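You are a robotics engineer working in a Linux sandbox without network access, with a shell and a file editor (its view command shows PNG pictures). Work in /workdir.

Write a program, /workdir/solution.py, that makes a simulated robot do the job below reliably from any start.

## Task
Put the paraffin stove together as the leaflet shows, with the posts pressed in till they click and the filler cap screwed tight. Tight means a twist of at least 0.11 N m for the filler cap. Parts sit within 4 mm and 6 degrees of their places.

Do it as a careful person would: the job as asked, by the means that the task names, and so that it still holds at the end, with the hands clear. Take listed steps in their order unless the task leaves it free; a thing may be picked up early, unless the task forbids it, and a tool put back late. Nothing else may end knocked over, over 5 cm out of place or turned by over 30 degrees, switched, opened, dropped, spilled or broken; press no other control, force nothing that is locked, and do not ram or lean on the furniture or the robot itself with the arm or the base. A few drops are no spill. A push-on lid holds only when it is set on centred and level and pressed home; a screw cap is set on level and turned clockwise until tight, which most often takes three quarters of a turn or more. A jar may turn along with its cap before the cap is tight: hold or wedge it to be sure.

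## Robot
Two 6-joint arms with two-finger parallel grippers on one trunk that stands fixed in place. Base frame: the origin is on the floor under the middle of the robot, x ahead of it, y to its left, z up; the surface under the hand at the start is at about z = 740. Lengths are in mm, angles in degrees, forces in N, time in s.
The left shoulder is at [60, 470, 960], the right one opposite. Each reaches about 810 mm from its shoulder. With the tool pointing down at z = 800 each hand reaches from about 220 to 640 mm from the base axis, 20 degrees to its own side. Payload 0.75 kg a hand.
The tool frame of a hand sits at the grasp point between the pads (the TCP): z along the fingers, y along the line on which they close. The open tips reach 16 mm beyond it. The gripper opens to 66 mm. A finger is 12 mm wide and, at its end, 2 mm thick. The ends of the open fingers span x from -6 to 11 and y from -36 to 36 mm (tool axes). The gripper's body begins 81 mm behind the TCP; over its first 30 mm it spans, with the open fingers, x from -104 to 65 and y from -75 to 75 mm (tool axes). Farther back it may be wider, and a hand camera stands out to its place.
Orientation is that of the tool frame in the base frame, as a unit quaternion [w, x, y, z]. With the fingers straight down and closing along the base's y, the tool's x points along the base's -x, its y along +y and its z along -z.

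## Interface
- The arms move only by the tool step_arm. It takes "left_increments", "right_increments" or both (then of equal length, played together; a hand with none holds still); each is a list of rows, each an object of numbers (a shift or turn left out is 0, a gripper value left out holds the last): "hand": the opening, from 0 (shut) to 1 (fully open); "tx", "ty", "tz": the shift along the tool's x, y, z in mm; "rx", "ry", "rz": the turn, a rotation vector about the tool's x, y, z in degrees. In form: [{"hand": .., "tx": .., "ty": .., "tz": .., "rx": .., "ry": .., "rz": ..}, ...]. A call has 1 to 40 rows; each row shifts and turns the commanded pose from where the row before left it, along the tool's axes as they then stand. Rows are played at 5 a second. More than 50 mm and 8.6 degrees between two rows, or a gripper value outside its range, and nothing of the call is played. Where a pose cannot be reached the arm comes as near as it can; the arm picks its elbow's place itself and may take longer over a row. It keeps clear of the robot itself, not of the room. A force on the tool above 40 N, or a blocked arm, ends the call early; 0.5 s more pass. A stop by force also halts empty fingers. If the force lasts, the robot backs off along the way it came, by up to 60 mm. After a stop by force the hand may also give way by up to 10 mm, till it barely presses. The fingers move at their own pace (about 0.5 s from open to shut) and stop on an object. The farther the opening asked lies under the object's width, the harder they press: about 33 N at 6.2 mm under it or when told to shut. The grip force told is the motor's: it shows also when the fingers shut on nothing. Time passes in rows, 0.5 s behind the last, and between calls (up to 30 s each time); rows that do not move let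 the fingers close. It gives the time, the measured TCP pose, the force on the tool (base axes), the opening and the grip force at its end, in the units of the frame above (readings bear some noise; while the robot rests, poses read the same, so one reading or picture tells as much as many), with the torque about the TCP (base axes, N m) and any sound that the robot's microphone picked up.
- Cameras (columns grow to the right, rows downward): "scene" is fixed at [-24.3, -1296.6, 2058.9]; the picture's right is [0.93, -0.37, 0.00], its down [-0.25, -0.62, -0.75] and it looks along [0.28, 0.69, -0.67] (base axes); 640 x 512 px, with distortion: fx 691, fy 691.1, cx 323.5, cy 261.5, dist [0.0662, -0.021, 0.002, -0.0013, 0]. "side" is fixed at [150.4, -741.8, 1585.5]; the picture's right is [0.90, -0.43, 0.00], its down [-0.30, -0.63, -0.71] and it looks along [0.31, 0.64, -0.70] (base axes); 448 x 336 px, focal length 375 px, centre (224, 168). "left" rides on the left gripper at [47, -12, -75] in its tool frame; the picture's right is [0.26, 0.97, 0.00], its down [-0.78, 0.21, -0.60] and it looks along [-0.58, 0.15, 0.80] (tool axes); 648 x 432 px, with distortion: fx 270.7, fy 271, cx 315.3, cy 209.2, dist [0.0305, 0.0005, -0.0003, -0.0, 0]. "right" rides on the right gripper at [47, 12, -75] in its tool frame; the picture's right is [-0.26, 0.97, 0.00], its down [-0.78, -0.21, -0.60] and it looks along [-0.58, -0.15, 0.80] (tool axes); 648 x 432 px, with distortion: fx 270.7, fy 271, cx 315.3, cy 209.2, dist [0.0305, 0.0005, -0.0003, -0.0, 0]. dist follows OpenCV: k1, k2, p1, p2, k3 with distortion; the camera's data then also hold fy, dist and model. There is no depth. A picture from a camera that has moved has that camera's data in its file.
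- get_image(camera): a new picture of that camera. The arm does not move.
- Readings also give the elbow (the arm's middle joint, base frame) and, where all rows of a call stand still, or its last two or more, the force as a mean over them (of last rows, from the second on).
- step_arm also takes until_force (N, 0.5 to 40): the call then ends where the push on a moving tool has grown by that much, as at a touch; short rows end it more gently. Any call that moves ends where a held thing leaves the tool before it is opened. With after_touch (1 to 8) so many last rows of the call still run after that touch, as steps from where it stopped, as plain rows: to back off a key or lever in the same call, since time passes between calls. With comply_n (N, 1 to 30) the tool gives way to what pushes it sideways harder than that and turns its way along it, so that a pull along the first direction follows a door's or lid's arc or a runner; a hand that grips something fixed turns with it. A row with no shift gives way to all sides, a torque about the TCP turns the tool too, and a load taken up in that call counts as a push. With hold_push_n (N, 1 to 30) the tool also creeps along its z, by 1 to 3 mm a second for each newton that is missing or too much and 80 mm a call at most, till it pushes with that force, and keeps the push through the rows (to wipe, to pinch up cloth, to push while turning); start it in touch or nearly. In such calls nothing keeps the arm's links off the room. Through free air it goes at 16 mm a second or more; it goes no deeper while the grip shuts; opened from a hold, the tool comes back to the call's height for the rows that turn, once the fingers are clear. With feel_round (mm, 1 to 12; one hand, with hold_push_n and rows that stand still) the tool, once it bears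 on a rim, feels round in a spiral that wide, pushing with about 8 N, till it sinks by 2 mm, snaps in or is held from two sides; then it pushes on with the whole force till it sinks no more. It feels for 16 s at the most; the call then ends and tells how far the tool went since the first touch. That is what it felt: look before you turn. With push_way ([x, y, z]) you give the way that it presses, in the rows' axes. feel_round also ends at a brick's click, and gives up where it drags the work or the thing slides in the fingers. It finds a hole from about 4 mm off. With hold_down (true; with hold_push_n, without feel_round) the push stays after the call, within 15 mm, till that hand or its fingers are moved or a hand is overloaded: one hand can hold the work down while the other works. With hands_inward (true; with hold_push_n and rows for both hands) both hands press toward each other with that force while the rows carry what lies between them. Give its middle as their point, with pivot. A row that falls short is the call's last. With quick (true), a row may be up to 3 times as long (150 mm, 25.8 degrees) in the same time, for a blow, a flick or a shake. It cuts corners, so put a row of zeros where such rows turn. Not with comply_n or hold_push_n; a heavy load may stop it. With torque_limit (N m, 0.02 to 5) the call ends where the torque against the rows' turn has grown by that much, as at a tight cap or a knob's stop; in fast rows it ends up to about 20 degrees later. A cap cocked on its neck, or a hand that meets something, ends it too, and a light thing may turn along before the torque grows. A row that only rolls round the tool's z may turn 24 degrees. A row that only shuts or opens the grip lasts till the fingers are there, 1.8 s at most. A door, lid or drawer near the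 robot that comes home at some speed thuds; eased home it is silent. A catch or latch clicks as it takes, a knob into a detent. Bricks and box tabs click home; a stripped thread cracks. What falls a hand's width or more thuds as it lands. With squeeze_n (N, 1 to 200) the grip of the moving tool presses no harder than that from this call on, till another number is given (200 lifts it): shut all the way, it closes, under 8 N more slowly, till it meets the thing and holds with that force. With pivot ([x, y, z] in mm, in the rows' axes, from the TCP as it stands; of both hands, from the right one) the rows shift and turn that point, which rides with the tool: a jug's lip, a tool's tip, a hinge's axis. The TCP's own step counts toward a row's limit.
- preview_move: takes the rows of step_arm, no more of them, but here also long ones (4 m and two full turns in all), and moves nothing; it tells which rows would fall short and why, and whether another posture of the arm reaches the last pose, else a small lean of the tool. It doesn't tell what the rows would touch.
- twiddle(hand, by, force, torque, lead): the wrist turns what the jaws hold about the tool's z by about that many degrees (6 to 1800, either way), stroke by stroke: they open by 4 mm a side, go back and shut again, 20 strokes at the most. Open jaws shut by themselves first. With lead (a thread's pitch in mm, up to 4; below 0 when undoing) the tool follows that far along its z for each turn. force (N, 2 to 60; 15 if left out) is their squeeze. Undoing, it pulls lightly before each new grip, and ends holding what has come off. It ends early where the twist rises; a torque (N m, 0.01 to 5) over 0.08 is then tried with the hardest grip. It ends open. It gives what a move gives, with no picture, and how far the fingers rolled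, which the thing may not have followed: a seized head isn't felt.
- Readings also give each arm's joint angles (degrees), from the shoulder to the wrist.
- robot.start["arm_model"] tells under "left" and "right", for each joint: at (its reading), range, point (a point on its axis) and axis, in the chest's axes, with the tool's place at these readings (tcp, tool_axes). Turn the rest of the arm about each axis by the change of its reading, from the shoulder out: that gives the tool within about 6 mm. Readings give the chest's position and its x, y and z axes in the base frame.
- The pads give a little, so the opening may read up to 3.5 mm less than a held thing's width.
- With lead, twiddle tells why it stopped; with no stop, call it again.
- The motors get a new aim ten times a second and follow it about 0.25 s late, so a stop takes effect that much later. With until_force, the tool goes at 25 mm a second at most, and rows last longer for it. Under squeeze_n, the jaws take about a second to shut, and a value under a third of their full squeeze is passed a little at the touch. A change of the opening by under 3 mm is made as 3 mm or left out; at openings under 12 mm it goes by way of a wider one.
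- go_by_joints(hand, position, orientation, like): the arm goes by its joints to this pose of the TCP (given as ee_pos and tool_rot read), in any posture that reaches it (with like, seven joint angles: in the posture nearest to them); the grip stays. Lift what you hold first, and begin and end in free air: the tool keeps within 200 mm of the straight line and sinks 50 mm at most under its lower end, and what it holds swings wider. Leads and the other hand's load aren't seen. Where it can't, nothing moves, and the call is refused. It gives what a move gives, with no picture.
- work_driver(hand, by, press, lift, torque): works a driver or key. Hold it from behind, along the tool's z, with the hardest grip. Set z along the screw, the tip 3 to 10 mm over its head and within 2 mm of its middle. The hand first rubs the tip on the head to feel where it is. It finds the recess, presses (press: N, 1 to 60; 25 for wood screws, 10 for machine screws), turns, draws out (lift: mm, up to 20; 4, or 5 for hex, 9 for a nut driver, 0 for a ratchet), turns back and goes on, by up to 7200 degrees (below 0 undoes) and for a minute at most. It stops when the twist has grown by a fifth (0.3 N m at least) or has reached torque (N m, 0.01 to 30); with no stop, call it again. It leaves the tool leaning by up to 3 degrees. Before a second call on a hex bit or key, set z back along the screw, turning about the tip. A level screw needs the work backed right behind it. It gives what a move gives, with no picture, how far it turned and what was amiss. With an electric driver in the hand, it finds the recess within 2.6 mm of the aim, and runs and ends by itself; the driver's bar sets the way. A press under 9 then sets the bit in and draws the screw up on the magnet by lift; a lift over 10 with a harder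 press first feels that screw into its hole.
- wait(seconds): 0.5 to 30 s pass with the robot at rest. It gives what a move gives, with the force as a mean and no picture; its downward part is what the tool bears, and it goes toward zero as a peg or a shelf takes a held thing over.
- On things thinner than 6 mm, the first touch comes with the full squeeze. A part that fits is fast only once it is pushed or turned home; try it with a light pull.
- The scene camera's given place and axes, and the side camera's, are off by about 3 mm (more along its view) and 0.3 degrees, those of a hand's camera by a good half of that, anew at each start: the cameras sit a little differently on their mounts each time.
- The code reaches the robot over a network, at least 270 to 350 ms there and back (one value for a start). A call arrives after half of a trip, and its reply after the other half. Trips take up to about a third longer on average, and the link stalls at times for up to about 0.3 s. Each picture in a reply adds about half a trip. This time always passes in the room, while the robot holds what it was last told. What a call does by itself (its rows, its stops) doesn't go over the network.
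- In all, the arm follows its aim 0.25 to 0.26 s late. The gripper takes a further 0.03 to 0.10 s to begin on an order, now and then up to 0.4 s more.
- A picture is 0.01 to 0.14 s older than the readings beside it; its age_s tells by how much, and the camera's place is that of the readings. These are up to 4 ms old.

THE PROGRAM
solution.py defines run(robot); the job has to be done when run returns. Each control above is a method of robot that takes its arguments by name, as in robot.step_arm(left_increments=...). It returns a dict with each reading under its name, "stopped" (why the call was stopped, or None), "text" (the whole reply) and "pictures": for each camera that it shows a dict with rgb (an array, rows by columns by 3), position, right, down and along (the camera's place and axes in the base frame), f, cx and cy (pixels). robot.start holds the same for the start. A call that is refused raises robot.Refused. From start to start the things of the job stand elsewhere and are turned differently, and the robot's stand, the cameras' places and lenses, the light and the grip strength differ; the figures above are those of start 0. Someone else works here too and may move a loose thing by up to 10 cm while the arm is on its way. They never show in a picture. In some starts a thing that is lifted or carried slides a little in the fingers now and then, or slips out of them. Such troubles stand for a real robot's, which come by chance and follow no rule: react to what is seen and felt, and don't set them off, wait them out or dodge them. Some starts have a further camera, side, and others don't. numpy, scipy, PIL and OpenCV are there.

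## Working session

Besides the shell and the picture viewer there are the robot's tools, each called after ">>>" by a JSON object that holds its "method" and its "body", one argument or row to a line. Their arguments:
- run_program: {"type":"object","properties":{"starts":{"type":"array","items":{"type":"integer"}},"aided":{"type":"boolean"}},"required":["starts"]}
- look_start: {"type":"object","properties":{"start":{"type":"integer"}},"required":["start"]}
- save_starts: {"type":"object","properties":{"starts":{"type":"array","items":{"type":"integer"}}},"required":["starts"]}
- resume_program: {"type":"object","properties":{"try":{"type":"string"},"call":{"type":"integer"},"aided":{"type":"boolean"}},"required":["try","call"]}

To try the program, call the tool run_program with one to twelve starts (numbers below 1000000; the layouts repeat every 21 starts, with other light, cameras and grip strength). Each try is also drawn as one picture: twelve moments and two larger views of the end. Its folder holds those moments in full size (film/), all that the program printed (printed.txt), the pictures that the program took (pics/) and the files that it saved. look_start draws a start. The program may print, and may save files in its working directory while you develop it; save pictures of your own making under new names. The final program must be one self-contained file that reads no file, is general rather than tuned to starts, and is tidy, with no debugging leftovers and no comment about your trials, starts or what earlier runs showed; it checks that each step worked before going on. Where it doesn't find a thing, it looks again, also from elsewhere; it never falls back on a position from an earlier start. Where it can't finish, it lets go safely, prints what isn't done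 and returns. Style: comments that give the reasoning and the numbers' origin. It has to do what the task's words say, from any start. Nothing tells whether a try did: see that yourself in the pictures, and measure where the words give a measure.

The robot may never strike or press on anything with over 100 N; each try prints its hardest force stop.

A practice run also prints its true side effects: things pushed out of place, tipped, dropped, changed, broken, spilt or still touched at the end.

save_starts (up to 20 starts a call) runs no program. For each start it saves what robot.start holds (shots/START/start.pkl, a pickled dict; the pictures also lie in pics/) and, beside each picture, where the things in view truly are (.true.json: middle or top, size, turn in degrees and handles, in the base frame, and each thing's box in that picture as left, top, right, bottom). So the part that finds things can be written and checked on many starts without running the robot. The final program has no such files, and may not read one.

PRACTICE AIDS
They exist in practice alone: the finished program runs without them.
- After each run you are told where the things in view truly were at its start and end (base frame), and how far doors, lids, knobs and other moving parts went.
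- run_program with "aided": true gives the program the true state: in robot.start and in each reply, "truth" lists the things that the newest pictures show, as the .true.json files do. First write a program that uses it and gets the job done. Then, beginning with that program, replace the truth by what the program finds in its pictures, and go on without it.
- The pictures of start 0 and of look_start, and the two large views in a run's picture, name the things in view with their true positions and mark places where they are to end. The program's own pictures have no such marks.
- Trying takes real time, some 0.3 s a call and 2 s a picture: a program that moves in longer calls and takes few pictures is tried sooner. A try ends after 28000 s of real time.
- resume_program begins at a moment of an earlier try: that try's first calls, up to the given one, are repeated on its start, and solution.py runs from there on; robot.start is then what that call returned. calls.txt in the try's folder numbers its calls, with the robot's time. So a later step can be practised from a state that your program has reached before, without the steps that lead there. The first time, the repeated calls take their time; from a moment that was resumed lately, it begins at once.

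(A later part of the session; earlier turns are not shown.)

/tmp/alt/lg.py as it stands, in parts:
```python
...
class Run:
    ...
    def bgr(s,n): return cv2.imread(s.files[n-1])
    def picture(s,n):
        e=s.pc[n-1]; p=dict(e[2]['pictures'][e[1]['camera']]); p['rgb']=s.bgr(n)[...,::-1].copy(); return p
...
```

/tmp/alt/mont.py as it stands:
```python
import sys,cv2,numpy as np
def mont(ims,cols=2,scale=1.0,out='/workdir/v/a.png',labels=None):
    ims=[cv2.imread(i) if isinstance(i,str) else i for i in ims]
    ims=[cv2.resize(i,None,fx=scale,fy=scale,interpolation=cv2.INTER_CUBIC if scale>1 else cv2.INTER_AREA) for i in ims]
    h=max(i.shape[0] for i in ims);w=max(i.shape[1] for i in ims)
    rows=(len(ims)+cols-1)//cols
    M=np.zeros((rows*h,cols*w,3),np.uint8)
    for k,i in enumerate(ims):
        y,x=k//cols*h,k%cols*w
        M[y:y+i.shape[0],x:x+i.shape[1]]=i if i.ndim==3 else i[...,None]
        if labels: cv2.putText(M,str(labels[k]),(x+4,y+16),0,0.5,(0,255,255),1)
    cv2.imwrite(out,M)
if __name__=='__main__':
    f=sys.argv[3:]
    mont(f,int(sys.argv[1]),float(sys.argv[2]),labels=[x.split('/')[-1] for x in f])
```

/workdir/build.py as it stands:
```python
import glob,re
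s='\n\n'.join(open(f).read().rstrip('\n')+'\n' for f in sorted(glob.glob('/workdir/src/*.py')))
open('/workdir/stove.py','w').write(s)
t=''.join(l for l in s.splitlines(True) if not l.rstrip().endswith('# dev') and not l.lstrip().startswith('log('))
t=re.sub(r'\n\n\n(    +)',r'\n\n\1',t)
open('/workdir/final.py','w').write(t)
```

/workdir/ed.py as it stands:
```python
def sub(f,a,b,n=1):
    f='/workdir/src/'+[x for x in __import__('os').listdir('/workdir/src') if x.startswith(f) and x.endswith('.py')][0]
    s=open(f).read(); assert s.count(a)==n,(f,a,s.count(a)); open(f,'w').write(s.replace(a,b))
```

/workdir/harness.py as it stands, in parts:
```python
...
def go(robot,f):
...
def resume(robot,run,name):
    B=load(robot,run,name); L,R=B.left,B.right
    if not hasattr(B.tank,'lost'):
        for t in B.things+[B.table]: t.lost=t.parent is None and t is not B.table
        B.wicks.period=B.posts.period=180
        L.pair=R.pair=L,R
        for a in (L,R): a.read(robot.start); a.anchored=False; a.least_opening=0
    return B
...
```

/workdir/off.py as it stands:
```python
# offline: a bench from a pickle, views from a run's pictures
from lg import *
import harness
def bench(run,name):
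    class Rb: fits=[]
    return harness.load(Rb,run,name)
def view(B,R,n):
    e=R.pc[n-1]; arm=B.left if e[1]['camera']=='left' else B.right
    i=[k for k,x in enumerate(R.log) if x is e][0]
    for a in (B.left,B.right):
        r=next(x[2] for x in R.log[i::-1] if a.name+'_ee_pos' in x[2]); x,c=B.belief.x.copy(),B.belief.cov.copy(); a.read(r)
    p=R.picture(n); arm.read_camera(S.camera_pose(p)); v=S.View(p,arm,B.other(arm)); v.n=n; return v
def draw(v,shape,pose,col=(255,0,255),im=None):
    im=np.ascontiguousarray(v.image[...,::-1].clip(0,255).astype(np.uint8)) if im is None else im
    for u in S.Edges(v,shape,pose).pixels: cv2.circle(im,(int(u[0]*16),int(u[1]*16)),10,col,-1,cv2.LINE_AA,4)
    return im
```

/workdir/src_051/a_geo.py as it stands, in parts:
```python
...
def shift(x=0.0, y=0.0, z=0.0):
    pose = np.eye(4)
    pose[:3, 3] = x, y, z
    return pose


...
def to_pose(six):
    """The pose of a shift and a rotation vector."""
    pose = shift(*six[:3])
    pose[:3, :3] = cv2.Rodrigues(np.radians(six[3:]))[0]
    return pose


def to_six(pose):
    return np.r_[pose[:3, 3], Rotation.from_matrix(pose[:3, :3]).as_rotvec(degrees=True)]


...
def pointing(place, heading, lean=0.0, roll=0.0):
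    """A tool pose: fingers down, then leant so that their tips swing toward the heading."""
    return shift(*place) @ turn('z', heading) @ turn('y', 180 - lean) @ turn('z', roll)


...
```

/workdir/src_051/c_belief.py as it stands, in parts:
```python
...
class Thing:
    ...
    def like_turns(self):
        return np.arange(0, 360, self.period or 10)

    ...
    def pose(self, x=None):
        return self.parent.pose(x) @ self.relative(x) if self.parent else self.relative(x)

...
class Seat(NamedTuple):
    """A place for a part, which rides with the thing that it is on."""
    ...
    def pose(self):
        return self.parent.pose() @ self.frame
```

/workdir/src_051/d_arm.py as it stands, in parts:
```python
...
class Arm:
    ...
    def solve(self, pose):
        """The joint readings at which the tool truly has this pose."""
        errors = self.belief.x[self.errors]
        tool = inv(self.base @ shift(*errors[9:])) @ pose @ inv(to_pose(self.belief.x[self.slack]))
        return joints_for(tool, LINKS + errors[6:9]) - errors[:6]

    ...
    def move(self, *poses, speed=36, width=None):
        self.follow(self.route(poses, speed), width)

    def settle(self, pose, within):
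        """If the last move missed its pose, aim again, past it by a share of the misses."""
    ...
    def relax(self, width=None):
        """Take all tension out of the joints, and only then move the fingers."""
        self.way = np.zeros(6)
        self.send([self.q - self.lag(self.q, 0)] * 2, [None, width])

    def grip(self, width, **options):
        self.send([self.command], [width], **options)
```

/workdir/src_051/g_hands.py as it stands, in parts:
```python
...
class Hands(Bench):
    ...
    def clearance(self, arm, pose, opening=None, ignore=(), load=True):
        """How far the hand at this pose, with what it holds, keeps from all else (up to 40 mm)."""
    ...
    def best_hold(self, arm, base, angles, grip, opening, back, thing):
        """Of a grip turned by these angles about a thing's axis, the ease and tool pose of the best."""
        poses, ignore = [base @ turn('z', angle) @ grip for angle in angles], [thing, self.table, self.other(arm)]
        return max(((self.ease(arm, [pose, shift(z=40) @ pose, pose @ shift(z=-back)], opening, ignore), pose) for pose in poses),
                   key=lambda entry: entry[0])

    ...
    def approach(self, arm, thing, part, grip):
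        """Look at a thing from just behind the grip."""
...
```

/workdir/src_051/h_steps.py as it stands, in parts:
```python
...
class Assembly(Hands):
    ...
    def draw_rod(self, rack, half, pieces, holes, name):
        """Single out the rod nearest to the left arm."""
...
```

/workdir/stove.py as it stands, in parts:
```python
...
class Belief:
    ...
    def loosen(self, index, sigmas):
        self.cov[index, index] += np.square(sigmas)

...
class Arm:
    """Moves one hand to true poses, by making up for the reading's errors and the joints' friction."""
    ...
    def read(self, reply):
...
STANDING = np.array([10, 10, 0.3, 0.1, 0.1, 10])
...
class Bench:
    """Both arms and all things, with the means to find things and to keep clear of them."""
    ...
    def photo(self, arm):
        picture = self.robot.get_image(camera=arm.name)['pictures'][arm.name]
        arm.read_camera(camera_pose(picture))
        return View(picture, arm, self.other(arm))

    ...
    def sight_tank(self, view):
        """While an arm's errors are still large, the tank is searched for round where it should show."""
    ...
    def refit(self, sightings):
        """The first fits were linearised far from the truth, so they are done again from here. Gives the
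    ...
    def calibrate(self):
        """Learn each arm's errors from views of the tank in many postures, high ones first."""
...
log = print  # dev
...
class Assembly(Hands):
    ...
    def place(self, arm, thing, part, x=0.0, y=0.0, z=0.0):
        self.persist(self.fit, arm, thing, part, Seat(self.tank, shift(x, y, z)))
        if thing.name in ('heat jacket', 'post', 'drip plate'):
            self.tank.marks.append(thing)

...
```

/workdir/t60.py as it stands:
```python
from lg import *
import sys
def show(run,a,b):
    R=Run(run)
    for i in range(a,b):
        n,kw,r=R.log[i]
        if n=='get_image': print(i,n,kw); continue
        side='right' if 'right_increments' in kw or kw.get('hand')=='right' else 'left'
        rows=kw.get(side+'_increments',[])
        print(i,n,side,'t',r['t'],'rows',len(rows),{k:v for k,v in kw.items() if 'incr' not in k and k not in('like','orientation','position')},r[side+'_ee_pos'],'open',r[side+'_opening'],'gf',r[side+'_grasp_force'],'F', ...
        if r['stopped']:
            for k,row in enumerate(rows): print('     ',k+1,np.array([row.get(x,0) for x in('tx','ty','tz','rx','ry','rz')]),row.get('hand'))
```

```bash
cd /workdir && python3 - <<'E'
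from off import *
R=Run('051_start32')
print(len(R.pc),[e[1]['camera'][0] for e in R.pc])
for f in R.fits[:30]: print(f['n'],f['arm'],round(f['score'],2),f['count'],f['change'].round(1), round(float(f['change']@np.linalg.inv(f['prior'])@f['change'])**.5,1))
ims=[cv2.resize(R.bgr(n),None,fx=.5,fy=.5) for n in range(8,17)]
cv2.imwrite('v/a.png',np.vstack([np.hstack(ims[i:i+3]) for i in (0,3,6)]))
E
```

```text
42 ['l', 'l', 'l', 'l', 'l', 'l', 'l', 'r', 'r', 'r', 'r', 'r', 'r', 'l', 'l', 'l', 'l', 'l', 'l', 'l', 'l', 'r', 'r', 'r', 'r', 'r', 'r', 'l', 'l', 'l', 'l', 'l', 'l', 'l', 'l', 'r', 'r', 'r', 'r', 'r', 'r', 'l']
1 left 0.44 592 [-0.3  0.1 11.2  6.  -6.1 -0.9] 2.9
2 left 0.44 570 [ 1.6  3.2  1.   0.5 -0.   0.3] 3.0
3 left 0.48 527 [ 0.5 -1.7  3.1  0.1  0.1 -0.1] 1.7
4 left 0.5 556 [ 0.1  0.4  0.4  0.1  0.1 -0.1] 0.9
5 left 0.35 611 [ 3.1  3.8  0.6  0.3 -0.4  0.6] 1.6
6 left 0.43 559 [ 0.9 -0.2  0.7  0.2 -0.2  0.2] 1.3
7 left 0.48 529 [-0.  -0.1  0.2  0.   0.1 -0. ] 0.6
8 right 0.38 592 [16.8 43.  -1.1 -0.1 -0.2  7.3] 4.8
9 right 0.42 580 [14.1 46.9  1.2  0.9  0.6  8.5] 5.0
10 right 0.4 605 [13.3 42.3 -1.5  0.2  1.   8.2] 5.0
11 right 0.4 554 [26.5 33.  -5.4 -2.4 -0.3  6. ] 5.0
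12 right 0.31 618 [28.9 41.6  3.8  0.5 -1.9  5.9] 4.6
13 right 0.44 575 [20.5 39.7 -0.5 -0.4  0.   7.3] 5.0
1 left 0.43 592 [ 0.3  0.8  0.5  0.2 -0.2 -0. ] 0.1
2 left 0.46 570 [ 0.2 -0.4 -0.1 -0.1 -0.   0. ] 0.4
3 left 0.49 527 [-0.7 -1.2 -0.7 -0.1 -0.  -0.2] 0.9
4 left 0.5 556 [ 0.1  0.3  0.1  0.1  0.  -0. ] 0.5
5 left 0.35 611 [ 0.7  1.2  0.   0.1 -0.1  0.2] 0.4
6 left 0.44 559 [ 1.4  0.4  0.2  0.1 -0.1  0.2] 0.8
7 left 0.48 529 [-0.1 -0.2  0.1 -0.   0.   0. ] 0.3
14 left 0.46 566 [ 0.5 -0.2 -0.1 -0.1 -0.   0. ] 0.6
15 left 0.43 593 [-0.3  0.  10.4  6.1 -6.   1.5] 3.0
16 left 0.43 574 [ 1.7  3.5  1.   0.6 -0.   0.3] 3.2
17 left 0.47 534 [ 0.3 -1.5  3.5  0.2  0.2 -0.1] 2.1
18 left 0.51 553 [-0.   0.4  0.7  0.2  0.1 -0.1] 1.3
19 left 0.36 608 [ 3.6  3.3  1.   0.2 -0.4  0.6] 1.6
20 left 0.43 565 [ 0.7 -0.5  0.7  0.2 -0.2  0.1] 1.3
21 left 0.48 528 [ 0.2 -0.4  0.1  0.   0.1 -0. ] 0.9
22 right 0.38 581 [18.5 44.4 -1.  -0.  -0.2  7.6] 5.1
23 right 0.41 588 [15.7 48.3  1.   1.1  0.5  8.6] 5.2
```

View /workdir/v/a.png

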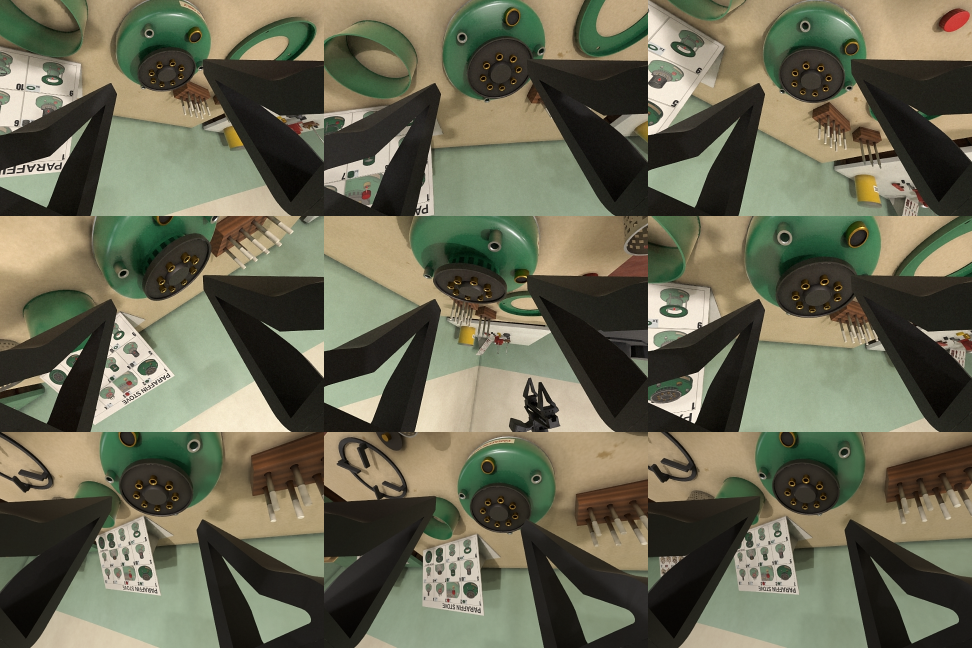

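```bash
cd /workdir && python3 - <<'E'
from off import *
import os
X=[]
for d in sorted(glob.glob('runs/04[56]*')+glob.glob('runs/051*')):
    f=sorted(glob.glob(d+'/state_s[0-9].pkl'))
    if not f: continue
    B=bench(d[5:],f[-1][-6:-4])
    for a in (B.left,B.right): X.append(np.r_[B.belief.x[a.errors],B.belief.x[a.mount_errors]])
X=np.array(X); print(len(X)); print('mean',X.mean(0)); print('sd  ',X.std(0)); print('max ',np.abs(X).max(0))
R=Run('051_start32')
E
```

```text
62
mean [-0.23 -0.08  0.17 -0.13 -0.12 -0.25 -0.97  0.38 -0.53  0.41 -0.55  0.44  0.26 -0.86  0.21 -0.09  0.07  0.01]
sd   [0.77 0.27 0.35 2.22 1.12 2.11 0.8  0.7  1.17 1.02 1.11 0.75 1.06 1.03 1.1  0.13 0.11 0.1 ]
max  [1.74 0.66 0.92 4.99 2.48 6.02 3.64 1.55 3.82 2.67 3.53 2.67 3.29 3.17 2.84 0.38 0.37 0.24]
```

```bash
cd /workdir && python3 - <<'E'
from off import *
R=Run('051_start32')
B=bench('051_start32','end')
for a in (B.left,B.right): print(B.belief.x[a.errors],np.sqrt(np.diag(B.belief.cov))[a.errors][:6])
print(S.to_six(B.tank.pose()),S.to_six(B.table.pose()))
for f in R.fits[:21]: print(f['n'],f['arm'],S.to_six(f['cam']@f['pose']).round(1),S.to_six(f['cam']@f['pose']@S.to_pose(f['change'])).round(1))
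E
```

```text
[ 1.77 -0.15 -0.07 -6.41  0.54 -5.8  -0.29  0.11  0.03  0.01  0.    0.04] [0.33 0.31 0.36 0.11 0.16 0.39]
[ 0.37 -0.37  0.65 -1.63 -0.46  4.36  0.15 -1.08  0.06 -0.26 -0.2  -0.16] [0.33 0.62 0.8  0.3  0.32 0.58]
[516.65  26.07 740.32   0.11  -0.12  -3.47] [  0.     0.   740.22   0.02  -0.01   0.  ]
1 left [545.9  32.7 740.    0.   -0.  -10.3] [545.6  32.8 751.2   5.4  -6.7 -11.2]
2 left [496.6  11.4 739.9   0.   -0.   -7.5] [498.5  14.3 740.9   0.5  -0.1  -7.3]
3 left [487.8   6.6 739.7   0.   -0.   -6.9] [488.1   4.8 742.8   0.1   0.1  -7.1]
4 left [491.2  -0.9 739.5   0.   -0.1  -7.3] [491.3  -0.5 739.9   0.1  -0.   -7.3]
5 left [492.4  -0.5 739.4   0.   -0.1  -7.3] [496.    2.9 740.1   0.3  -0.5  -6.7]
6 left [488.8  -2.3 740.1   0.1  -0.1  -7.4] [489.6  -2.7 740.9   0.3  -0.3  -7.2]
7 left [486.6  -4.9 740.2   0.1  -0.1  -7.4] [486.5  -4.9 740.4   0.1  -0.   -7.4]
8 right [486.3  -5.3 740.1   0.1  -0.1  -7.5] [508.6  35.2 739.1  -0.   -0.3  -0.1]
9 right [486.3  -5.3 740.1   0.1  -0.1  -7.5] [506.4  39.4 741.4   1.    0.4   1. ]
10 right [486.3  -5.3 740.1   0.1  -0.1  -7.5] [505.   34.9 738.7   0.3   0.9   0.8]
11 right [486.3  -5.3 740.1   0.1  -0.1  -7.5] [516.9  24.  734.8  -2.4  -0.2  -1.4]
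12 right [486.3  -5.3 740.1   0.1  -0.1  -7.5] [520.4  32.3 744.    0.4  -2.   -1.6]
13 right [486.3  -5.3 740.1   0.1  -0.1  -7.5] [511.9  31.4 739.7  -0.3  -0.   -0.2]
1 left [486.3  -5.3 740.    0.   -0.1  -7.5] [486.7  -4.5 740.5   0.2  -0.2  -7.5]
2 left [486.1  -5.2 740.    0.   -0.1  -7.3] [486.3  -5.7 739.9  -0.   -0.1  -7.3]
3 left [485.9  -5.2 739.9   0.   -0.1  -7.5] [485.1  -6.2 739.2  -0.   -0.1  -7.6]
4 left [485.2  -4.3 740.1   0.1  -0.1  -7.6] [485.3  -4.  740.1   0.1  -0.1  -7.6]
5 left [485.2  -4.3 740.    0.1  -0.1  -7.6] [486.1  -3.3 740.1   0.2  -0.2  -7.4]
6 left [485.2  -4.1 740.2   0.1  -0.1  -7.5] [486.6  -3.9 740.4   0.2  -0.2  -7.3]
7 left [485.5  -4.3 740.    0.1  -0.1  -7.4] [485.3  -4.5 740.1   0.   -0.   -7.4]
14 left [485.5  -4.3 740.    0.1  -0.1  -7.4] [485.9  -4.6 739.9   0.   -0.1  -7.4]
```

```bash
cd /workdir && cp stove.py stove_old.py && python3 - <<'E'
from ed import sub
sub('f','''        for arm in (self.left, self.right):
            for posture in ((5, 25''','''        for arm in (self.left, self.right):
            # One arm alone cannot tell an error of its azimuth from the tank's place.
            self.belief.loosen(self.tank.index, 4 * NUDGED)
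            for posture in ((5, 25''')
sub('f','''        agreed = self.refit(sightings)
''','''        self.refit(sightings)
        agreed = self.refit(sightings)
''')
sub('g','''NUDGED = np.array([6, 6, 0, 0, 0, 3])
DROPPED = np.array([5, 5, 8, 4, 4, 4])
''','''DROPPED = np.array([5, 5, 8, 4, 4, 4])
''')
sub('g','''# How far (sigmas) a thing may sit off the planned grip or slide in it, may have been nudged on the
# table, and may move as it is let go or as it falls.''','''# How far (sigmas) a thing may sit off the planned grip or slide in it, and may move as it is let go.''')
sub('f','''# How far (sigmas) from a find on the table a thing may be. One that has fallen may rest on another.
STANDING''','''# How far (sigmas) a thing may have been nudged, and may be from a find on the table. One that has
# fallen may rest on another.
NUDGED = np.array([6, 6, 0, 0, 0, 3])
STANDING''')
E
python3 build.py; cat > t75.py <<'E'
# replay logged calibrations
from lg import *
import sys,importlib
M=importlib.import_module(sys.argv[1]); M.log=lambda *a:None
class Rb:
    class Refused(Exception): pass
    def __init__(s,R): s.R=R; s.start=R.log[0][2]; s.i=0; s.n=0
    def nxt(s,**k):
        s.i+=1; assert s.R.log[s.i][0]!='get_image'; return s.R.log[s.i][2]
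    step_arm=go_by_joints=nxt
    def get_image(s,camera):
        s.i+=1; s.n+=1; assert s.R.log[s.i][0]=='get_image'; return {'pictures':{camera:s.R.picture(s.n)}}
def play(run):
    R=Run(run); rb=Rb(R); B=M.Assembly(rb)
    def skip():
        while R.log[rb.i+1][0]!='get_image':
            r=rb.nxt(); n,kw,_=R.log[rb.i]; (B.right if 'right_increments' in kw or kw.get('hand')=='right' else B.left).read(r)
    M.Arm.move=M.Arm.jump=lambda *a,**k:None
    def vt(s,arm,*p):
        skip(); 
        if R.log[rb.i+1][1]['camera']!=arm.name: return []
        return s.sight_tank(s.photo(arm))
    M.Bench.view_tank=vt
    ph=M.Bench.photo; B.photo=lambda arm:(skip(),ph(B,arm))[1]
    try: B.calibrate(); ok='ok'
    except M.Trouble as e: ok='FAIL'
    t=[x for x in R.log[0][2]['truth'] if 'tank' in x['name']][0] if isinstance(R.log[0][2]['truth'],list) else None
    p=M.to_six(B.tank.pose()); print(run,ok,(p[:2]-np.array(t['middle'][:2])).round(1),round(p[5]-t.get('turn',t.get('turned',0))-90,1),B.belief.x[B.left.errors][:6],B.belief.x[B.right.errors][:6],flush=True)
for d in sys.argv[2:]: play(d)
E
python3 - <<'E'
from lg import *
print(Run('051_start32').log[0][2]['truth'][0])
E
```

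```text
{'name': 'stove tank', 'centre': [518.0, 34.0, 790.0], 'size': [240.0, 240.0, 101.0], 'yaw': -94.0, 'tilt': 0, 'foot_top_z': [740.0, 841.0]}
```

```bash
cd /workdir && sed -i "s/t\['middle'\]/t['centre']/; s/t.get('turn',t.get('turned',0))/t['yaw']/" t75.py && L=$(cd runs; ls -d 051* 046_start1[3-8]); (python3 t75.py stove_old $L | cut -c1-42 > /tmp/o.txt & python3 t75.py stove $L > /tmp/n.txt; wait); paste /tmp/o.txt <(cut -c12- /tmp/n.txt)
```

```text
046_start13 ok [ 1.3 -2.5] 0.0 [-0.59  0.3	 ok [ 1.1 -2.7] 0.0 [-0.61  0.37 -0.48  1.18 -0.   -2.41] [ 0.01 -0.16  0.14 -0.82  0.07  2.94]
046_start14 ok [ 3.2 -2.9] -0.1 [ 0.22  0.	 ok [ 3.  -2.9] -0.1 [ 0.21  0.26 -0.03 -1.15 -1.34 -1.07] [ 0.6   0.33 -0.31 -2.57 -0.01  0.71]
046_start15 ok [3.4 0.6] 0.6 [ 0.51 -0.14 	 ok [3.3 0.5] 0.6 [ 0.51 -0.14  0.38 -0.84 -0.82 -0.79] [ 0.52  0.23 -0.25 -1.59 -0.6   0.28]
046_start16 ok [2.8 0.8] -0.4 [-0.45  0.19	 ok [2.7 0.9] -0.4 [-0.45  0.2  -0.27  1.46 -0.49  0.65] [-1.71 -0.07  0.02  4.21  0.56  2.65]
046_start17 ok [-2.7 -5.2] -0.5 [-0.76 -0.	 ok [-2.9 -5.2] -0.5 [-0.77 -0.   -0.    0.07 -0.89  1.01] [-1.15 -0.3   0.44  1.11  1.8   1.43]
046_start18 ok [1.  2.3] 0.4 [ 0.19  0.14 	 ok [0.9 2.1] 0.4 [ 0.17  0.13 -0.17  0.09  0.38  1.44] [-1.3  -0.53  0.35  4.35 -0.62 -5.81]
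051_start25 ok [ 1.  -1.1] 0.4 [ 0.59 -0.0	 ok [ 1. -1.] 0.4 [ 0.59 -0.03 -0.16 -1.74  0.2  -1.82] [ 1.08 -0.05  0.23 -3.48 -0.29 -2.62]
051_start26 ok [ 2.  -0.7] 0.3 [ 1.82 -0.3	 ok [ 1.7 -0.8] 0.3 [ 1.79 -0.31  0.24 -4.36  0.13  1.78] [-0.31 -0.19  0.09  0.64 -0.05 -1.5 ]
051_start27 ok [ 3.4 -1.7] -0.2 [-0.5   0.	 ok [ 3.1 -1.4] -0.2 [-0.48  0.05 -0.23  0.73 -0.75  0.78] [-0.69 -0.29  0.42  1.24 -0.19  0.32]
051_start28 ok [ 3.3 -0.5] -0.2 [ 0.23  0.	 ok [ 3.1 -0.7] -0.2 [ 0.21  0.22 -0.3  -0.89 -1.08 -0.68] [-0.79 -0.23  0.23  1.78 -0.61  1.51]
051_start29 ok [4.8 0.6] 0.0 [-0.44 -0.04 	 ok [4.7 0.4] 0.0 [-0.45 -0.04  0.05  1.52 -1.12 -1.17] [ 0.21 -0.27  0.02 -0.07 -1.72  3.8 ]
051_start30 ok [-9.1 -2.6] -0.1 [-0.7  -0.	 ok [-9.  -2.5] -0.1 [-0.7  -0.14  0.17  0.86  1.46 -2.03] [-0.76 -0.22  0.27  1.26  2.75 -4.61]
051_start31 ok [-4.8  1.5] -0.2 [-0.12  0.	 ok [-4.7  1.6] -0.2 [-0.1   0.03 -0.06  0.48  1.81 -2.52] [-0.05  0.34 -0.61  0.2   2.23 -0.55]
051_start32 FAIL [-32.5 -38.3] -3.4 [-2.11	 ok [-0.1 -3.6] 0.7 [ 2.12 -0.14 -0.01 -6.47  0.54 -5.59] [ 0.58  0.25 -0.22 -1.75 -0.29  4.68]
051_start33 ok [-7.1 -1.7] -0.0 [-0.72  0.	 ok [-7.4 -1.8] -0.1 [-0.74  0.06  0.05  1.69  1.82  3.66] [ 1.06  0.28 -0.45 -3.1   2.43 -3.28]
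051_start34 ok [1.2 0.4] 0.1 [-0.42  0.33 	 ok [1.1 0.4] 0.1 [-0.43  0.35 -0.4   1.19 -0.02 -2.1 ] [ 0.28 -0.36  0.34 -0.86  0.03  3.22]
051_start35 ok [ 4.2 -4.6] -0.3 [ 0.21  0.	 ok [ 4.  -4.6] -0.3 [ 0.2   0.14  0.01 -1.09 -1.38 -1.12] [ 0.4   0.13 -0.04 -2.49 -0.07  0.77]
051_start36 ok [4.  0.2] 0.4 [ 0.48 -0.08 	 ok [ 3.8 -0. ] 0.4 [ 0.46 -0.08  0.43 -0.89 -0.81 -0.78] [ 0.49  0.28 -0.24 -1.55 -0.57  0.16]
```

```bash
cd /workdir && cat > t76.py <<'E'
from off import *
B=bench('051_start35','s3'); a=B.left
seat=S.Seat(B.tank,S.shift(*S.SOCKETS[0][:2],S.POST_FOOT)); print(seat.pose()[:3,3])
post=B.new('post',S.POST)
for h in (118,127):
  for lean in (32,38,44,50,56,62):
    row=[]
    for hd in range(-80,1,10):
        P=S.pointing(seat.pose()[:3,3]+(0,0,h),hd,lean); q=a.solve(P)
        row.append(f"{B.clearance(a,P,20,[post,B.table,B.right],False):5.1f}/{q[2]:2.0f}/{q[4]:2.0f}")
    print(h,lean,' '.join(row))
E
python3 t76.py; grep -h 'plan post' runs/051_start*/dev.txt | awk '{print $4,$5}' | sort -n | head -12 | tr '\n' ';'
```

```text
[621.88   8.13 792.47]
118 32   6.5/-0/79   4.4/-0/76   3.4/-0/73   3.6/-0/71   4.8/-0/70   6.5/-0/71   5.4/-0/72   5.3/-0/75   5.5/-0/79
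118 38   4.7/-0/75   4.3/-0/70   3.4/-0/67   3.5/-0/64   4.3/-0/63   4.3/-0/64  -0.9/-0/66  -3.0/-0/70  -2.0/-0/75
118 44   4.7/-0/71   2.1/-0/65   2.1/-0/61   2.1/18/49   2.1/21/46   0.4/19/48  -1.0/ 6/57  -3.7/-0/65  -4.2/-0/70
118 50   3.5/-0/67   1.4/ 6/58  -0.1/25/43  -7.0/32/35  -7.3/34/32  -8.0/32/34  -9.1/26/42  -9.2/10/55  -8.9/-0/66
118 56   3.0/-0/64  -0.1/23/47  -0.7/35/34 -11.8/40/25 -16.6/42/20 -16.9/41/24 -18.6/35/33 -18.6/25/45 -18.5/-0/63
118 62   3.0/ 6/59  -1.4/31/42  -3.0/41/29 -14.9/46/17 -26.0/48/ 9 -26.3/47/16 -26.4/42/27 -26.4/32/40 -26.4/12/56
127 32   9.2/-0/80   8.1/-0/76   7.9/-0/74   8.6/-0/72  10.2/-0/71  10.9/-0/71  10.9/-0/73  14.0/-0/76  14.5/-0/80
127 38   9.2/-0/76   8.2/-0/71   8.1/-0/68   8.9/-0/65   9.2/-0/64   9.2/-0/65   4.9/-0/67   4.8/-0/71   5.0/-0/75
127 44   7.6/-0/72   7.6/-0/66   7.6/-0/61   7.6/16/50   7.6/20/47   7.6/17/50  -0.8/-0/61  -3.6/-0/65  -2.7/-0/71
127 50   6.5/-0/68   6.0/-0/61   4.7/24/44   2.0/31/36   1.7/33/33  -0.3/31/36  -1.1/25/43  -3.5/ 7/57  -3.7/-0/67
127 56   6.5/-0/64   4.6/22/48   0.9/34/35  -7.6/40/26  -7.9/42/21  -8.5/40/25  -9.8/35/34  -9.8/24/46  -9.5/-0/63
127 62   4.7/ 1/60   4.4/30/42   0.1/41/29 -12.9/46/18 -17.0/48/11 -17.3/46/16 -19.0/41/28 -19.1/32/41 -19.0/10/57
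-12.0 50.0;-12.0 50.0;-12.0 50.0;-11.9 50.0;-11.9 50.0;-11.9 50.0;-11.8 50.0;-11.8 50.0;-1.3 44.0;-inf 26.0;-inf 26.0;-inf 26.0;
```

```bash
cd /workdir && grep -v 'evidence\|^miss' runs/046_start22/printed.txt | grep -A45 'saved s3' | grep -v '^   press' | cut -c1-190 | head -30; for f in runs/04[56]*/printed.txt runs/051*/dev.txt; do grep -A6 'plan post left' $f | grep -v '^miss\|evid' | awk '/^plan post/{l=$5} /^grasp/{for(i=1;i<=NF;i++) if($i=="opening") print l,$(i+1)}'; done | sort -n | awk '{a[$1]=a[$1]" "$2} END{for(k in a) print k,a[k]}' | sort -n
```

```text
== saved s3 at call 405 t=843.5
plan post left 2.1 56.0 [  9.  67.  43. -57.  61.  95.] [-31.  70.  28. -49.  57.  75.]
grasp [-0.32  0.81 -1.31] opening 6.0 [0.54, 0.54]
Trying again, as the fingers missed the post.
plan post left 2.1 56.0 [  9.  68.  42. -56.  62.  95.] [-31.  70.  28. -49.  57.  75.]
grasp [-0.67  0.17 -1.02] opening 5.9 [0.55, 0.55]
Trying again, as the fingers missed the post.
plan post left 2.4 56.0 [  9.  68.  42. -56.  63.  95.] [-31.  70.  28. -49.  57.  75.]
grasp [-0.56  1.08 -0.15] opening 5.8 [0.56, 0.55]
Trying again, as the fingers missed the post.
plan post left 1.7 38.0 [  5.  69.  31. -33.  67.  76.] [-41.  63.  34.   1.  46.   6.]
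grasp [ 0.68  0.19 -0.55] opening 8.4 [0.55, 0.55]
making room for left
held post [ 0.84  0.28 -0.71 -0.07  0.71  0.05] [0.4, 0.31, 0.31, 0.4] [486.45  13.02   4.91]
  lower 0.6,1.1,12.1 0.6,0.1,10.7 0.2,-0.1,5.6 -0.1,-0.6,2.5 0.6,0.3,-1.5 0.5,1.0,-3.8 0.9,0.0,-5.7 -0.1,-0.1,-14.1 -0.0,-0.0,-16.3/3 1.2,-1.3,-16.4/2 2.6,-3.3,-16.6/5 z 1.4 tilt 1.0 [ 1.9 -
  [452] !! step_arm None ['heard: snap']
pressed [ 4.7 -2.  11.1] [ 1.6  -1.75  0.3 ] ['snap']
plan post left 6.2 38.0 [-7. 56. 57.  1. 30.  5.] [-47.  30.  92.   7.  20.  -4.]
grasp [-2.31 -0.87 -0.78] opening 8.2 [0.5, 0.5]
held post [-0.19 -0.08 -0.81 -0.69 -0.25  0.48] [0.55, 0.65, 0.65, 0.55] [486.95  12.34   4.63]
  [476] !! step_arm None ['heard: snap']
  lower 1.2,0.5,11.2 0.7,-1.3,9.0 0.1,-0.8,6.1 0.0,0.6,3.9 -0.0,0.5,2.0 -0.6,-1.2,-0.6 0.2,-0.2,-3.3 0.4,0.7,-6.9 0.2,-0.4,-14.8 1.1,-1.1,-16.1 1.6,-1.9,-16.2/4 2.2,-2.3,-17.0/8 z 1.0 tilt 0
pressed [-2.1  2.5  9.1] [ 2.19 -2.34  0.98] ['snap']
plan post left 9.5 44.0 [-10.  56.  60.   5.  21.  -1.] [-63.  59.  44.  41.  46. -56.]
grasp [-1.94 -0.78 -1.09] opening 6.8 [0.5, 0.5]
  [484] !! step_arm stopped in row 6 (left hand): the held thing left the tool; the commanded pose is now the measured one ['stopped in row 6 (left hand): the held thing left the tool; the c
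Trying again, as stopped in row 6 (left hand): the held thing left the tool; the commanded pose is now the measured one.
  guess post [714.24 366.7  749.14] 0.0 75.3 [714.57 367.98 748.23] 1.0
  guess post [712.41 364.4  743.08] 0.0 59.4 [715.8  368.64 746.32] 1.0
  guess post [712.32 364.33 761.21] 0.0 56.1 [714.22 367.1  761.18] 1.0
26.0  8.4 8.4 8.5 8.5 8.5 8.5 8.5 8.5 8.5 8.5 8.5 8.5 8.6 8.6 8.7 8.8
27.0  8.6
31.0  0.0
32.0  8.5 8.5 8.5 8.5 8.8
38.0  8.2 8.2 8.4 8.4 8.4 8.5 8.5 8.5 8.5 8.5 8.5 8.5 8.5 8.5 8.6 8.7 8.7 8.8
44.0  6.8 7.5 7.6 7.8 8.1 8.1 8.2 8.4 8.5 8.5 8.5 8.5
50.0  6.3 6.6 7.3 8.0 8.2
56.0  5.8 5.9 6.0 6.6 6.6
```

```bash
cd /workdir && grep -v 'evidence\|^miss' runs/051_start27/dev.txt | grep -A14 'saved s4' | cut -c1-250; python3 -c "
from t60 import *
show('051_start27',486,494)" | cut -c1-260
```

```text
== saved s4 at call 484 t=1070.8
plan drip plate left 14.8 6.0 [  1.  30. 123. -14.  26.  -6.] [-36.  40.  62.  -5.  75. -44.]
  [492] !! step_arm stopped in row 1 (left hand): the force on the tool passed its limit at 40 N (the readings are from after the stop); the commanded pose is now the measured one ['stops so far: 1, the hardest at 40 N', 'stopped in row 1 (left hand)
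Trying again, as stopped in row 1 (left hand): the force on the tool passed its limit at 40 N (the readings are from after the stop); the commanded pose is now the measured one.
  [493] !! wait None ['stops so far: 1, the hardest at 40 N']
  [494] !! go_by_joints None ['stops so far: 1, the hardest at 40 N']
  [495] !! step_arm None ['stops so far: 1, the hardest at 40 N']
  [496] !! step_arm None ['stops so far: 1, the hardest at 40 N']
  [497] !! wait None ['stops so far: 1, the hardest at 40 N']
  [498] !! go_by_joints None ['stops so far: 1, the hardest at 40 N']
  [499] !! step_arm None ['stops so far: 1, the hardest at 40 N']
  [500] !! step_arm None ['stops so far: 1, the hardest at 40 N']
plan drip plate left 14.7 6.0 [  1.  30. 123. -14.  26.  -7.] [-36.  40.  62.  -5.  75. -44.]
  [501] !! step_arm None ['stops so far: 1, the hardest at 40 N']
  [502] !! step_arm None ['stops so far: 1, the hardest at 40 N']
486 get_image {'camera': 'left'}
487 step_arm left t 1083.2 rows 7 {} [352.9, 454.3, 767.0] open 14.6 gf 0.1 F [-0.7, -0.5, -1.9] None None
488 step_arm left t 1084.5 rows 2 {} [353.9, 454.1, 763.5] open 14.6 gf 0.0 F [-0.2, -0.6, 1.6] None None
489 step_arm left t 1085.7 rows 2 {} [354.1, 454.9, 759.3] open 14.6 gf 0.0 F [0.5, 0.2, 0.5] None None
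490 step_arm left t 1087.0 rows 2 {} [354.0, 454.8, 758.4] open 14.4 gf 0.0 F [-3.3, 1.7, 9.5] None None
491 step_arm left t 1088.3 rows 2 {} [354.4, 454.3, 758.5] open 14.4 gf 0.1 F [-1.9, 1.1, 2.6] None None
492 step_arm left t 1089.8 rows 1 {'squeeze_n': 7} [355.0, 454.3, 759.2] open 4.4 gf 0.3 F [-1.0, 0.3, -1.0] stopped in row 1 (left hand): the force on the tool passed its limit at 40 N (the readings are from after the stop); the commanded pose is now the meas
      1 [ 0.  0.  0.  0.  0. -0.] 0.0
493 wait left t 1091.7 rows 0 {'seconds': 1} [355.0, 454.3, 759.3] open 4.4 gf 0.1 F [0.7, -0.3, -0.6] None None
```

```bash
cd /workdir && grep -v 'evidence\|^miss\|^   press' runs/051_start25/dev.txt | grep -A42 'saved s3' | tail -32 | cut -c1-170 | head -26; python3 -c "
from t60 import *
show('051_start25',486,496)" | cut -c1-200
```

```text
  lower -0.1,1.3,11.3 -0.1,1.1,7.3 -0.5,0.7,6.7 -0.5,-0.1,6.2 1.0,1.4,5.1 0.1,-1.1,3.4 0.9,-0.6,2.0 1.1,0.7,0.7 -1.4,-1.1,0.4 0.1,0.7,-2.7 1.2,-0.1,-4.3 0.0,-0.6,-15.0 0.
  [477] !! step_arm None ['heard: snap']
pressed [-0.8 -1.1 11.4] [ 1.09 -0.72  1.24] ['snap']
plan post left 9.1 44.0 [  4.  51.  69. -48.  65. 109.] [-61.  57.  46.  36.  43. -51.]
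grasp [-0.31 -0.    0.15] opening 7.5 [0.45, 0.45]
Trying again, as the post slipped out.
  [494] !! step_arm None ['heard: thud']
  guess post [577.59 328.16 739.74] 0.0 6.6 [577.37 329.02 739.47] 4.0
  guess post [631.89 431.1  740.13] 90.0 31.7 [631.07 497.56 745.59] 90.0
plan post left -inf 54.0 [-24.  98.   0.  51. 105.  70.] [-61.  61.  36.  25.  54. -40.]
plan post right -inf 54.0 [ 49.  96.  -0.  50.  49. 121.] [44. 33. 85.  1. 26.  6.]
Trying again, as there is no way to handle the post.
  guess post [662.25 669.42 741.11] 90.0 34.2 [595.83 670.66 746.13] 90.0
  guess post [542.1  667.27 741.1 ] 90.0 37.4 [608.09 668.53 747.35] 91.0
  guess post [555.48 385.35 739.94] 90.0 16.6 [559.44 318.42 735.45] 85.0
plan post left 8.0 31.0 [ 30.  45. 100. -61.  17.  91.] [-64.  54.  62.  77.  32.  89.]
grasp [-1.17  0.29 -1.21] opening 0.0 [0.32, 0.33]
Trying again, as the fingers missed the post.
plan post left 8.1 31.0 [ 31.  45. 100. -62.  17. -88.] [-64.  54.  62.  77.  32. -91.]
Trying again, as the post is not where it should be.
  guess post [608.05 670.29 741.19] 0.0 3.7 [603.17 672.96 740.14] 4.0
  guess post [672.5  668.9  741.27] 90.0 45.2 [607.08 670.91 745.7 ] 89.0
  guess post [847.75 670.92 741.15] 90.0 25.0 [781.37 670.86 746.1 ] 90.0
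  guess post [503.95 807.25 741.73] 90.0 29.7 [434.32 814.89 733.1 ] 89.0
plan post left -inf 53.0 [ 13.  96.   0.  18. 135.  22.] [-61.  61.  36.  25.  54. -41.]
plan post right -inf 53.0 [ 53.  94.  -0.  50. 116.  67.] [44. 33. 85.  1. 26.  7.]
486 wait left t 1029.6 rows 0 {'seconds': 1} [578.9, 368.6, 907.2] open 0.0 gf 28.0 F [0.9, -0.4, -0.1] None None
487 go_by_joints left t 1030.7 rows 0 {'hand': 'left'} [579.0, 369.6, 907.0] open 0.0 gf 27.5 F [2.5, -0.2, -0.1] None None
488 step_arm left t 1033.0 rows 7 {} [577.3, 371.2, 936.4] open 0.0 gf 27.3 F [-2.9, -0.4, -1.2] None None
489 wait left t 1034.8 rows 0 {'seconds': 1} [577.5, 371.3, 936.7] open 0.0 gf 27.7 F [-0.3, -0.6, -0.4] None None
490 go_by_joints right t 1035.9 rows 0 {'hand': 'right'} [316.6, -196.8, 993.4] open 65.4 gf 0.1 F [-0.5, 1.4, -0.8] None None
491 step_arm right t 1036.9 rows 1 {} [316.7, -196.6, 993.6] open 65.4 gf 0.1 F [0.1, -0.2, -0.7] None None
492 step_arm right t 1039.2 rows 7 {} [315.4, -196.5, 1024.7] open 65.4 gf 0.2 F [-0.3, -0.7, -1.1] None None
493 step_arm left t 1041.7 rows 8 {} [576.6, 372.6, 1001.9] open 0.0 gf 27.1 F [2.7, -0.5, 0.0] None None
494 step_arm left t 1046.5 rows 19 {} [330.4, 344.4, 1037.6] open 65.9 gf 0.0 F [0.5, -0.7, 1.0] None thud
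495 step_arm right t 1050.0 rows 13 {} [327.5, -334.3, 1044.3] open 65.4 gf 0.0 F [1.3, 0.7, 0.7] None None
```

View /workdir/runs/051_start25/film.png

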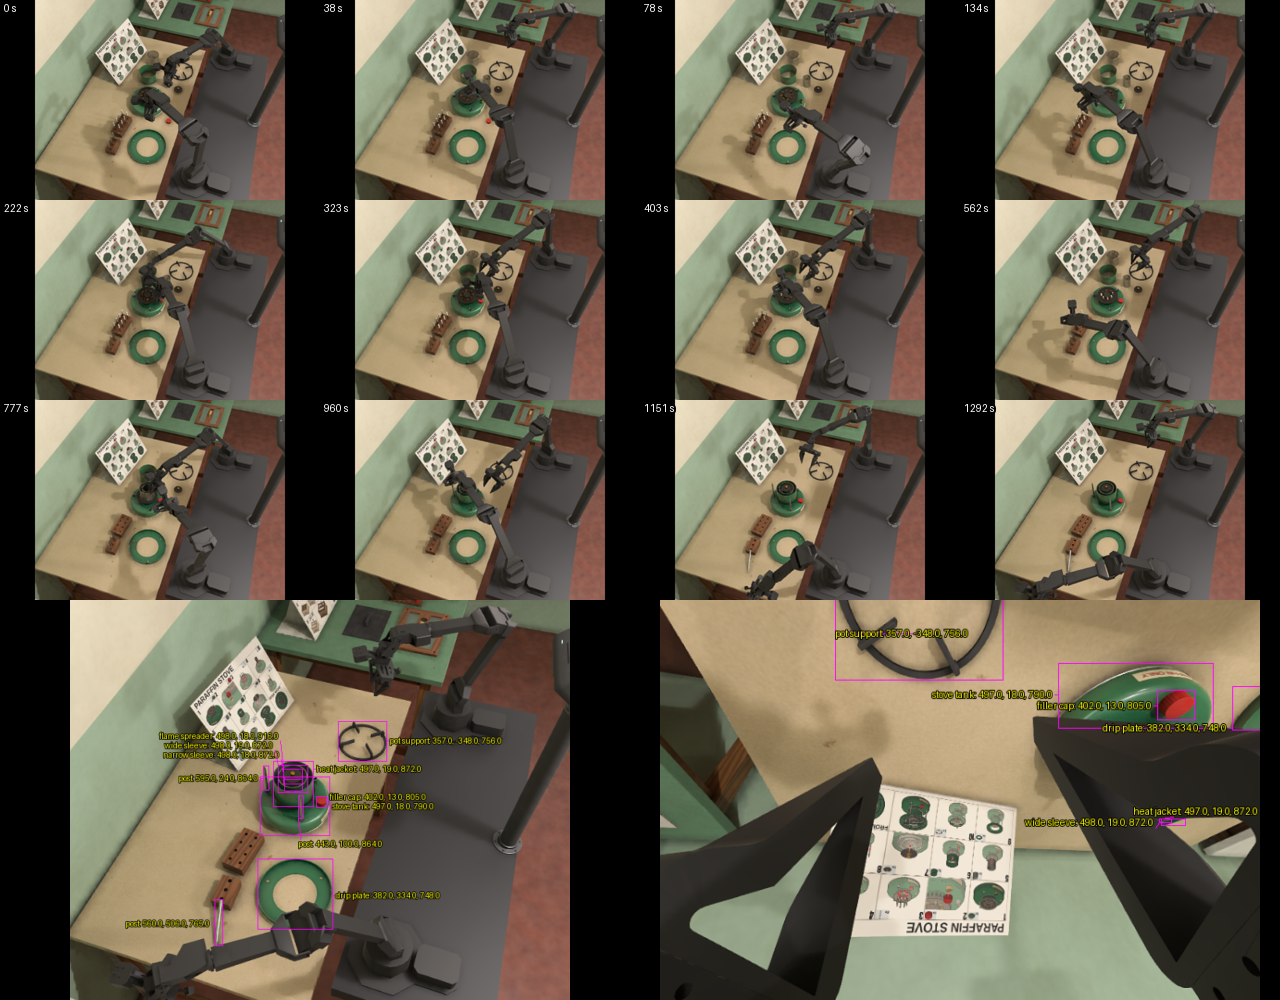

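```bash
cd /workdir && python3 -c "
from t60 import *
show('051_start25',479,486)
print()
show('046_start22',480,486)
" | cut -c1-170 | grep -v '^      '; python3 - <<'E'
from off import *
import re
# openings of posts and wicks from grasp to release, by lean
for d in sorted(glob.glob('runs/051*'))+sorted(glob.glob('runs/046*')):
    R=Run(d[5:]); out=[]
    for i,(n,kw,r) in enumerate(R.log):
        if kw.get('squeeze_n')==40 and n=='step_arm':
            o=[x[2]['left_opening'] for x in R.log[i:i+40] if 'left_opening' in x[2]]
            k=next((j for j,v in enumerate(o) if v>12),len(o)); o=o[:k]
            w,x,y,z=r['left_tool_rot']; lean=180-np.degrees(np.arccos(1-2*(x*x+y*y)))
            out.append(f"L{lean:.0f}:{o[0]}/{o[min(1,len(o)-1)]}/{min(o)}")
    print(d[5:],R.log[i][2].get('left_grasp_force'),' '.join(out))
E
```

```text
479 step_arm left t 1010.5 rows 8 {} [444.2, 102.3, 951.4] open 20.3 gf 0.1 F [1.0, -1.0, 0.1] None None
480 step_arm right t 1015.1 rows 12 {} [317.1, -196.9, 992.9] open 65.4 gf 0.0 F [0.4, 0.5, -0.5] None None
481 step_arm left t 1020.7 rows 23 {} [572.9, 406.7, 898.1] open 26.4 gf 0.2 F [0.9, 0.3, 0.6] None None
482 get_image {'camera': 'left'}
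483 step_arm left t 1023.7 rows 7 {} [579.4, 368.3, 859.1] open 26.4 gf 0.2 F [1.8, 0.1, 0.2] None None
484 step_arm left t 1024.9 rows 1 {'squeeze_n': 40} [579.3, 368.5, 859.1] open 7.5 gf 33.3 F [-0.4, -0.3, 0.2] None None
485 step_arm left t 1027.8 rows 9 {} [578.7, 368.6, 907.0] open 0.0 gf 27.2 F [-0.1, 0.3, -0.5] None None

480 step_arm left t 995.7 rows 24 {} [674.4, 362.2, 899.9] open 26.3 gf 0.0 F [2.2, -0.2, 0.5] None None
481 get_image {'camera': 'left'}
482 step_arm left t 998.5 rows 7 {} [712.4, 356.3, 862.0] open 26.3 gf 0.1 F [-2.8, 0.7, -1.8] None None
483 step_arm left t 999.7 rows 1 {'squeeze_n': 40} [712.8, 356.3, 862.5] open 6.8 gf 33.5 F [-0.4, 0.3, 0.0] None None
484 step_arm left t 1001.6 rows 9 {} [712.3, 357.4, 909.4] open 0.0 gf 23.3 F [-0.1, 0.2, -2.1] stopped in row 6 (left hand): the held thing left the tool; the commanded 
485 wait left t 1003.4 rows 0 {'seconds': 1} [712.4, 357.6, 909.8] open 0.0 gf 23.4 F [-1.3, 0.6, -0.6] None None
051_start25 None L37:8.5/8.5/8.5 L25:8.5/8.3/8.3 L43:7.5/0.0/0.0 L31:0.0/0.0/0.0
051_start26 0.0 L42:8.5/8.5/8.5 L30:8.5/8.5/8.5 L40:8.1/8.1/8.1
051_start27 0.2 L33:8.5/8.5/8.5 L27:8.5/8.5/8.5 L31:8.5/8.5/8.5
051_start28 0.0 L40:8.5/8.5/8.5 L27:8.5/8.5/8.5 L45:8.5/8.5/8.5
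051_start29 0.1 L46:8.5/8.5/8.2 L28:8.5/8.5/8.5 L50:6.6/6.6/6.1
051_start30 0.1 L39:8.5/8.5/8.4 L27:8.4/8.4/8.4 L49:8.0/8.1/8.0
051_start31 0.0 L38:8.7/8.7/8.7 L32:8.5/8.7/8.5 L40:8.6/8.6/8.6
051_start32 0.0 
051_start33 0.0 L37:8.4/8.4/8.4 L31:8.8/8.8/8.8 L40:8.8/8.8/8.8
051_start34 0.0 L39:8.5/8.5/8.5 L27:8.5/8.5/8.5 L44:8.5/8.5/8.5
051_start35 None 
051_start36 0.1 L44:7.6/7.6/6.3 L25:8.4/8.4/8.4 L51:6.3/6.3/6.1
046_start13 0.1 L39:8.2/8.6/8.2 L27:8.6/8.2/8.2 L49:8.2/8.2/8.2
046_start14 None 
046_start15 0.0 L44:8.4/8.4/8.4 L26:8.5/8.5/8.4 L38:8.5/8.5/8.5
046_start16 0.1 L32:8.5/8.5/8.5 L25:8.5/8.5/8.5 L43:7.8/7.8/7.5
046_start17 None 
046_start18 0.0 L56:6.6/6.6/6.3 L27:8.8/8.8/8.8 L50:7.3/6.3/6.3
046_start19 None 
046_start20 0.1 L40:8.7/8.7/8.7 L26:8.7/8.7/8.7 L37:8.4/8.4/8.4
046_start21 0.1 L37:8.5/8.5/8.5 L25:8.5/8.5/8.5 L37:8.5/8.5/8.5
046_start22 0.0 L52:6.0/6.0/6.0 L52:5.9/5.9/5.9 L52:5.8/5.8/5.8 L34:8.4/8.4/8.4 L38:8.2/8.2/8.2 L44:6.8/0.0/0.0 L44:8.1/8.1/8.0
046_start23 0.0 L40:8.5/8.5/8.5 L23:8.5/8.5/8.5 L36:8.5/8.5/8.5
046_start24 0.1 L47:8.2/8.2/8.1 L27:8.6/4.7/4.7 L28:8.6/8.6/8.6 L55:6.6/6.5/6.3
```

```bash
cd /workdir && cat > solution.py <<'E'
import sys; sys.path.insert(0,'/workdir')
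from harness import *
def f(robot):
    B=resume(robot,'051_start35','s3'); a=B.left
    post=B.draw_rod(B.posts,S.POST_RACK,S.post_pieces,list(S.POST_HOLES),'post')
    part=S.POST_PART
    for lean in (38,46,56):
        g=S.pointing((0,0,118),0,lean)
        e,take=B.best_hold(a,post.pose(),post.like_turns(),g,26,55,post)
        yaw=S.inv(post.pose())@take@S.inv(g)
        B.approach(a,post,part,yaw@g); out=[]
        for h in (121,118,115,112):
            for dz in (-5,0,5):
                P=post.pose()@yaw@S.pointing((0,0,h),0,lean)@S.shift(z=dz)
                a.move(P,speed=20); a.settle(P,1.0); a.grip(0,squeeze_n=40)
                L=S.inv(a.pose())@post.pose(); d=L[:3,2]; p=L[:3,3]+122*d
                print('>>',lean,h,dz,'shoulder in tool',p.round(1),'open',a.opening)
                a.relax(26)
        a.move(a.pose()@S.shift(z=-55))
def run(robot): go(robot,f)
E
```

```text
(no output)
```

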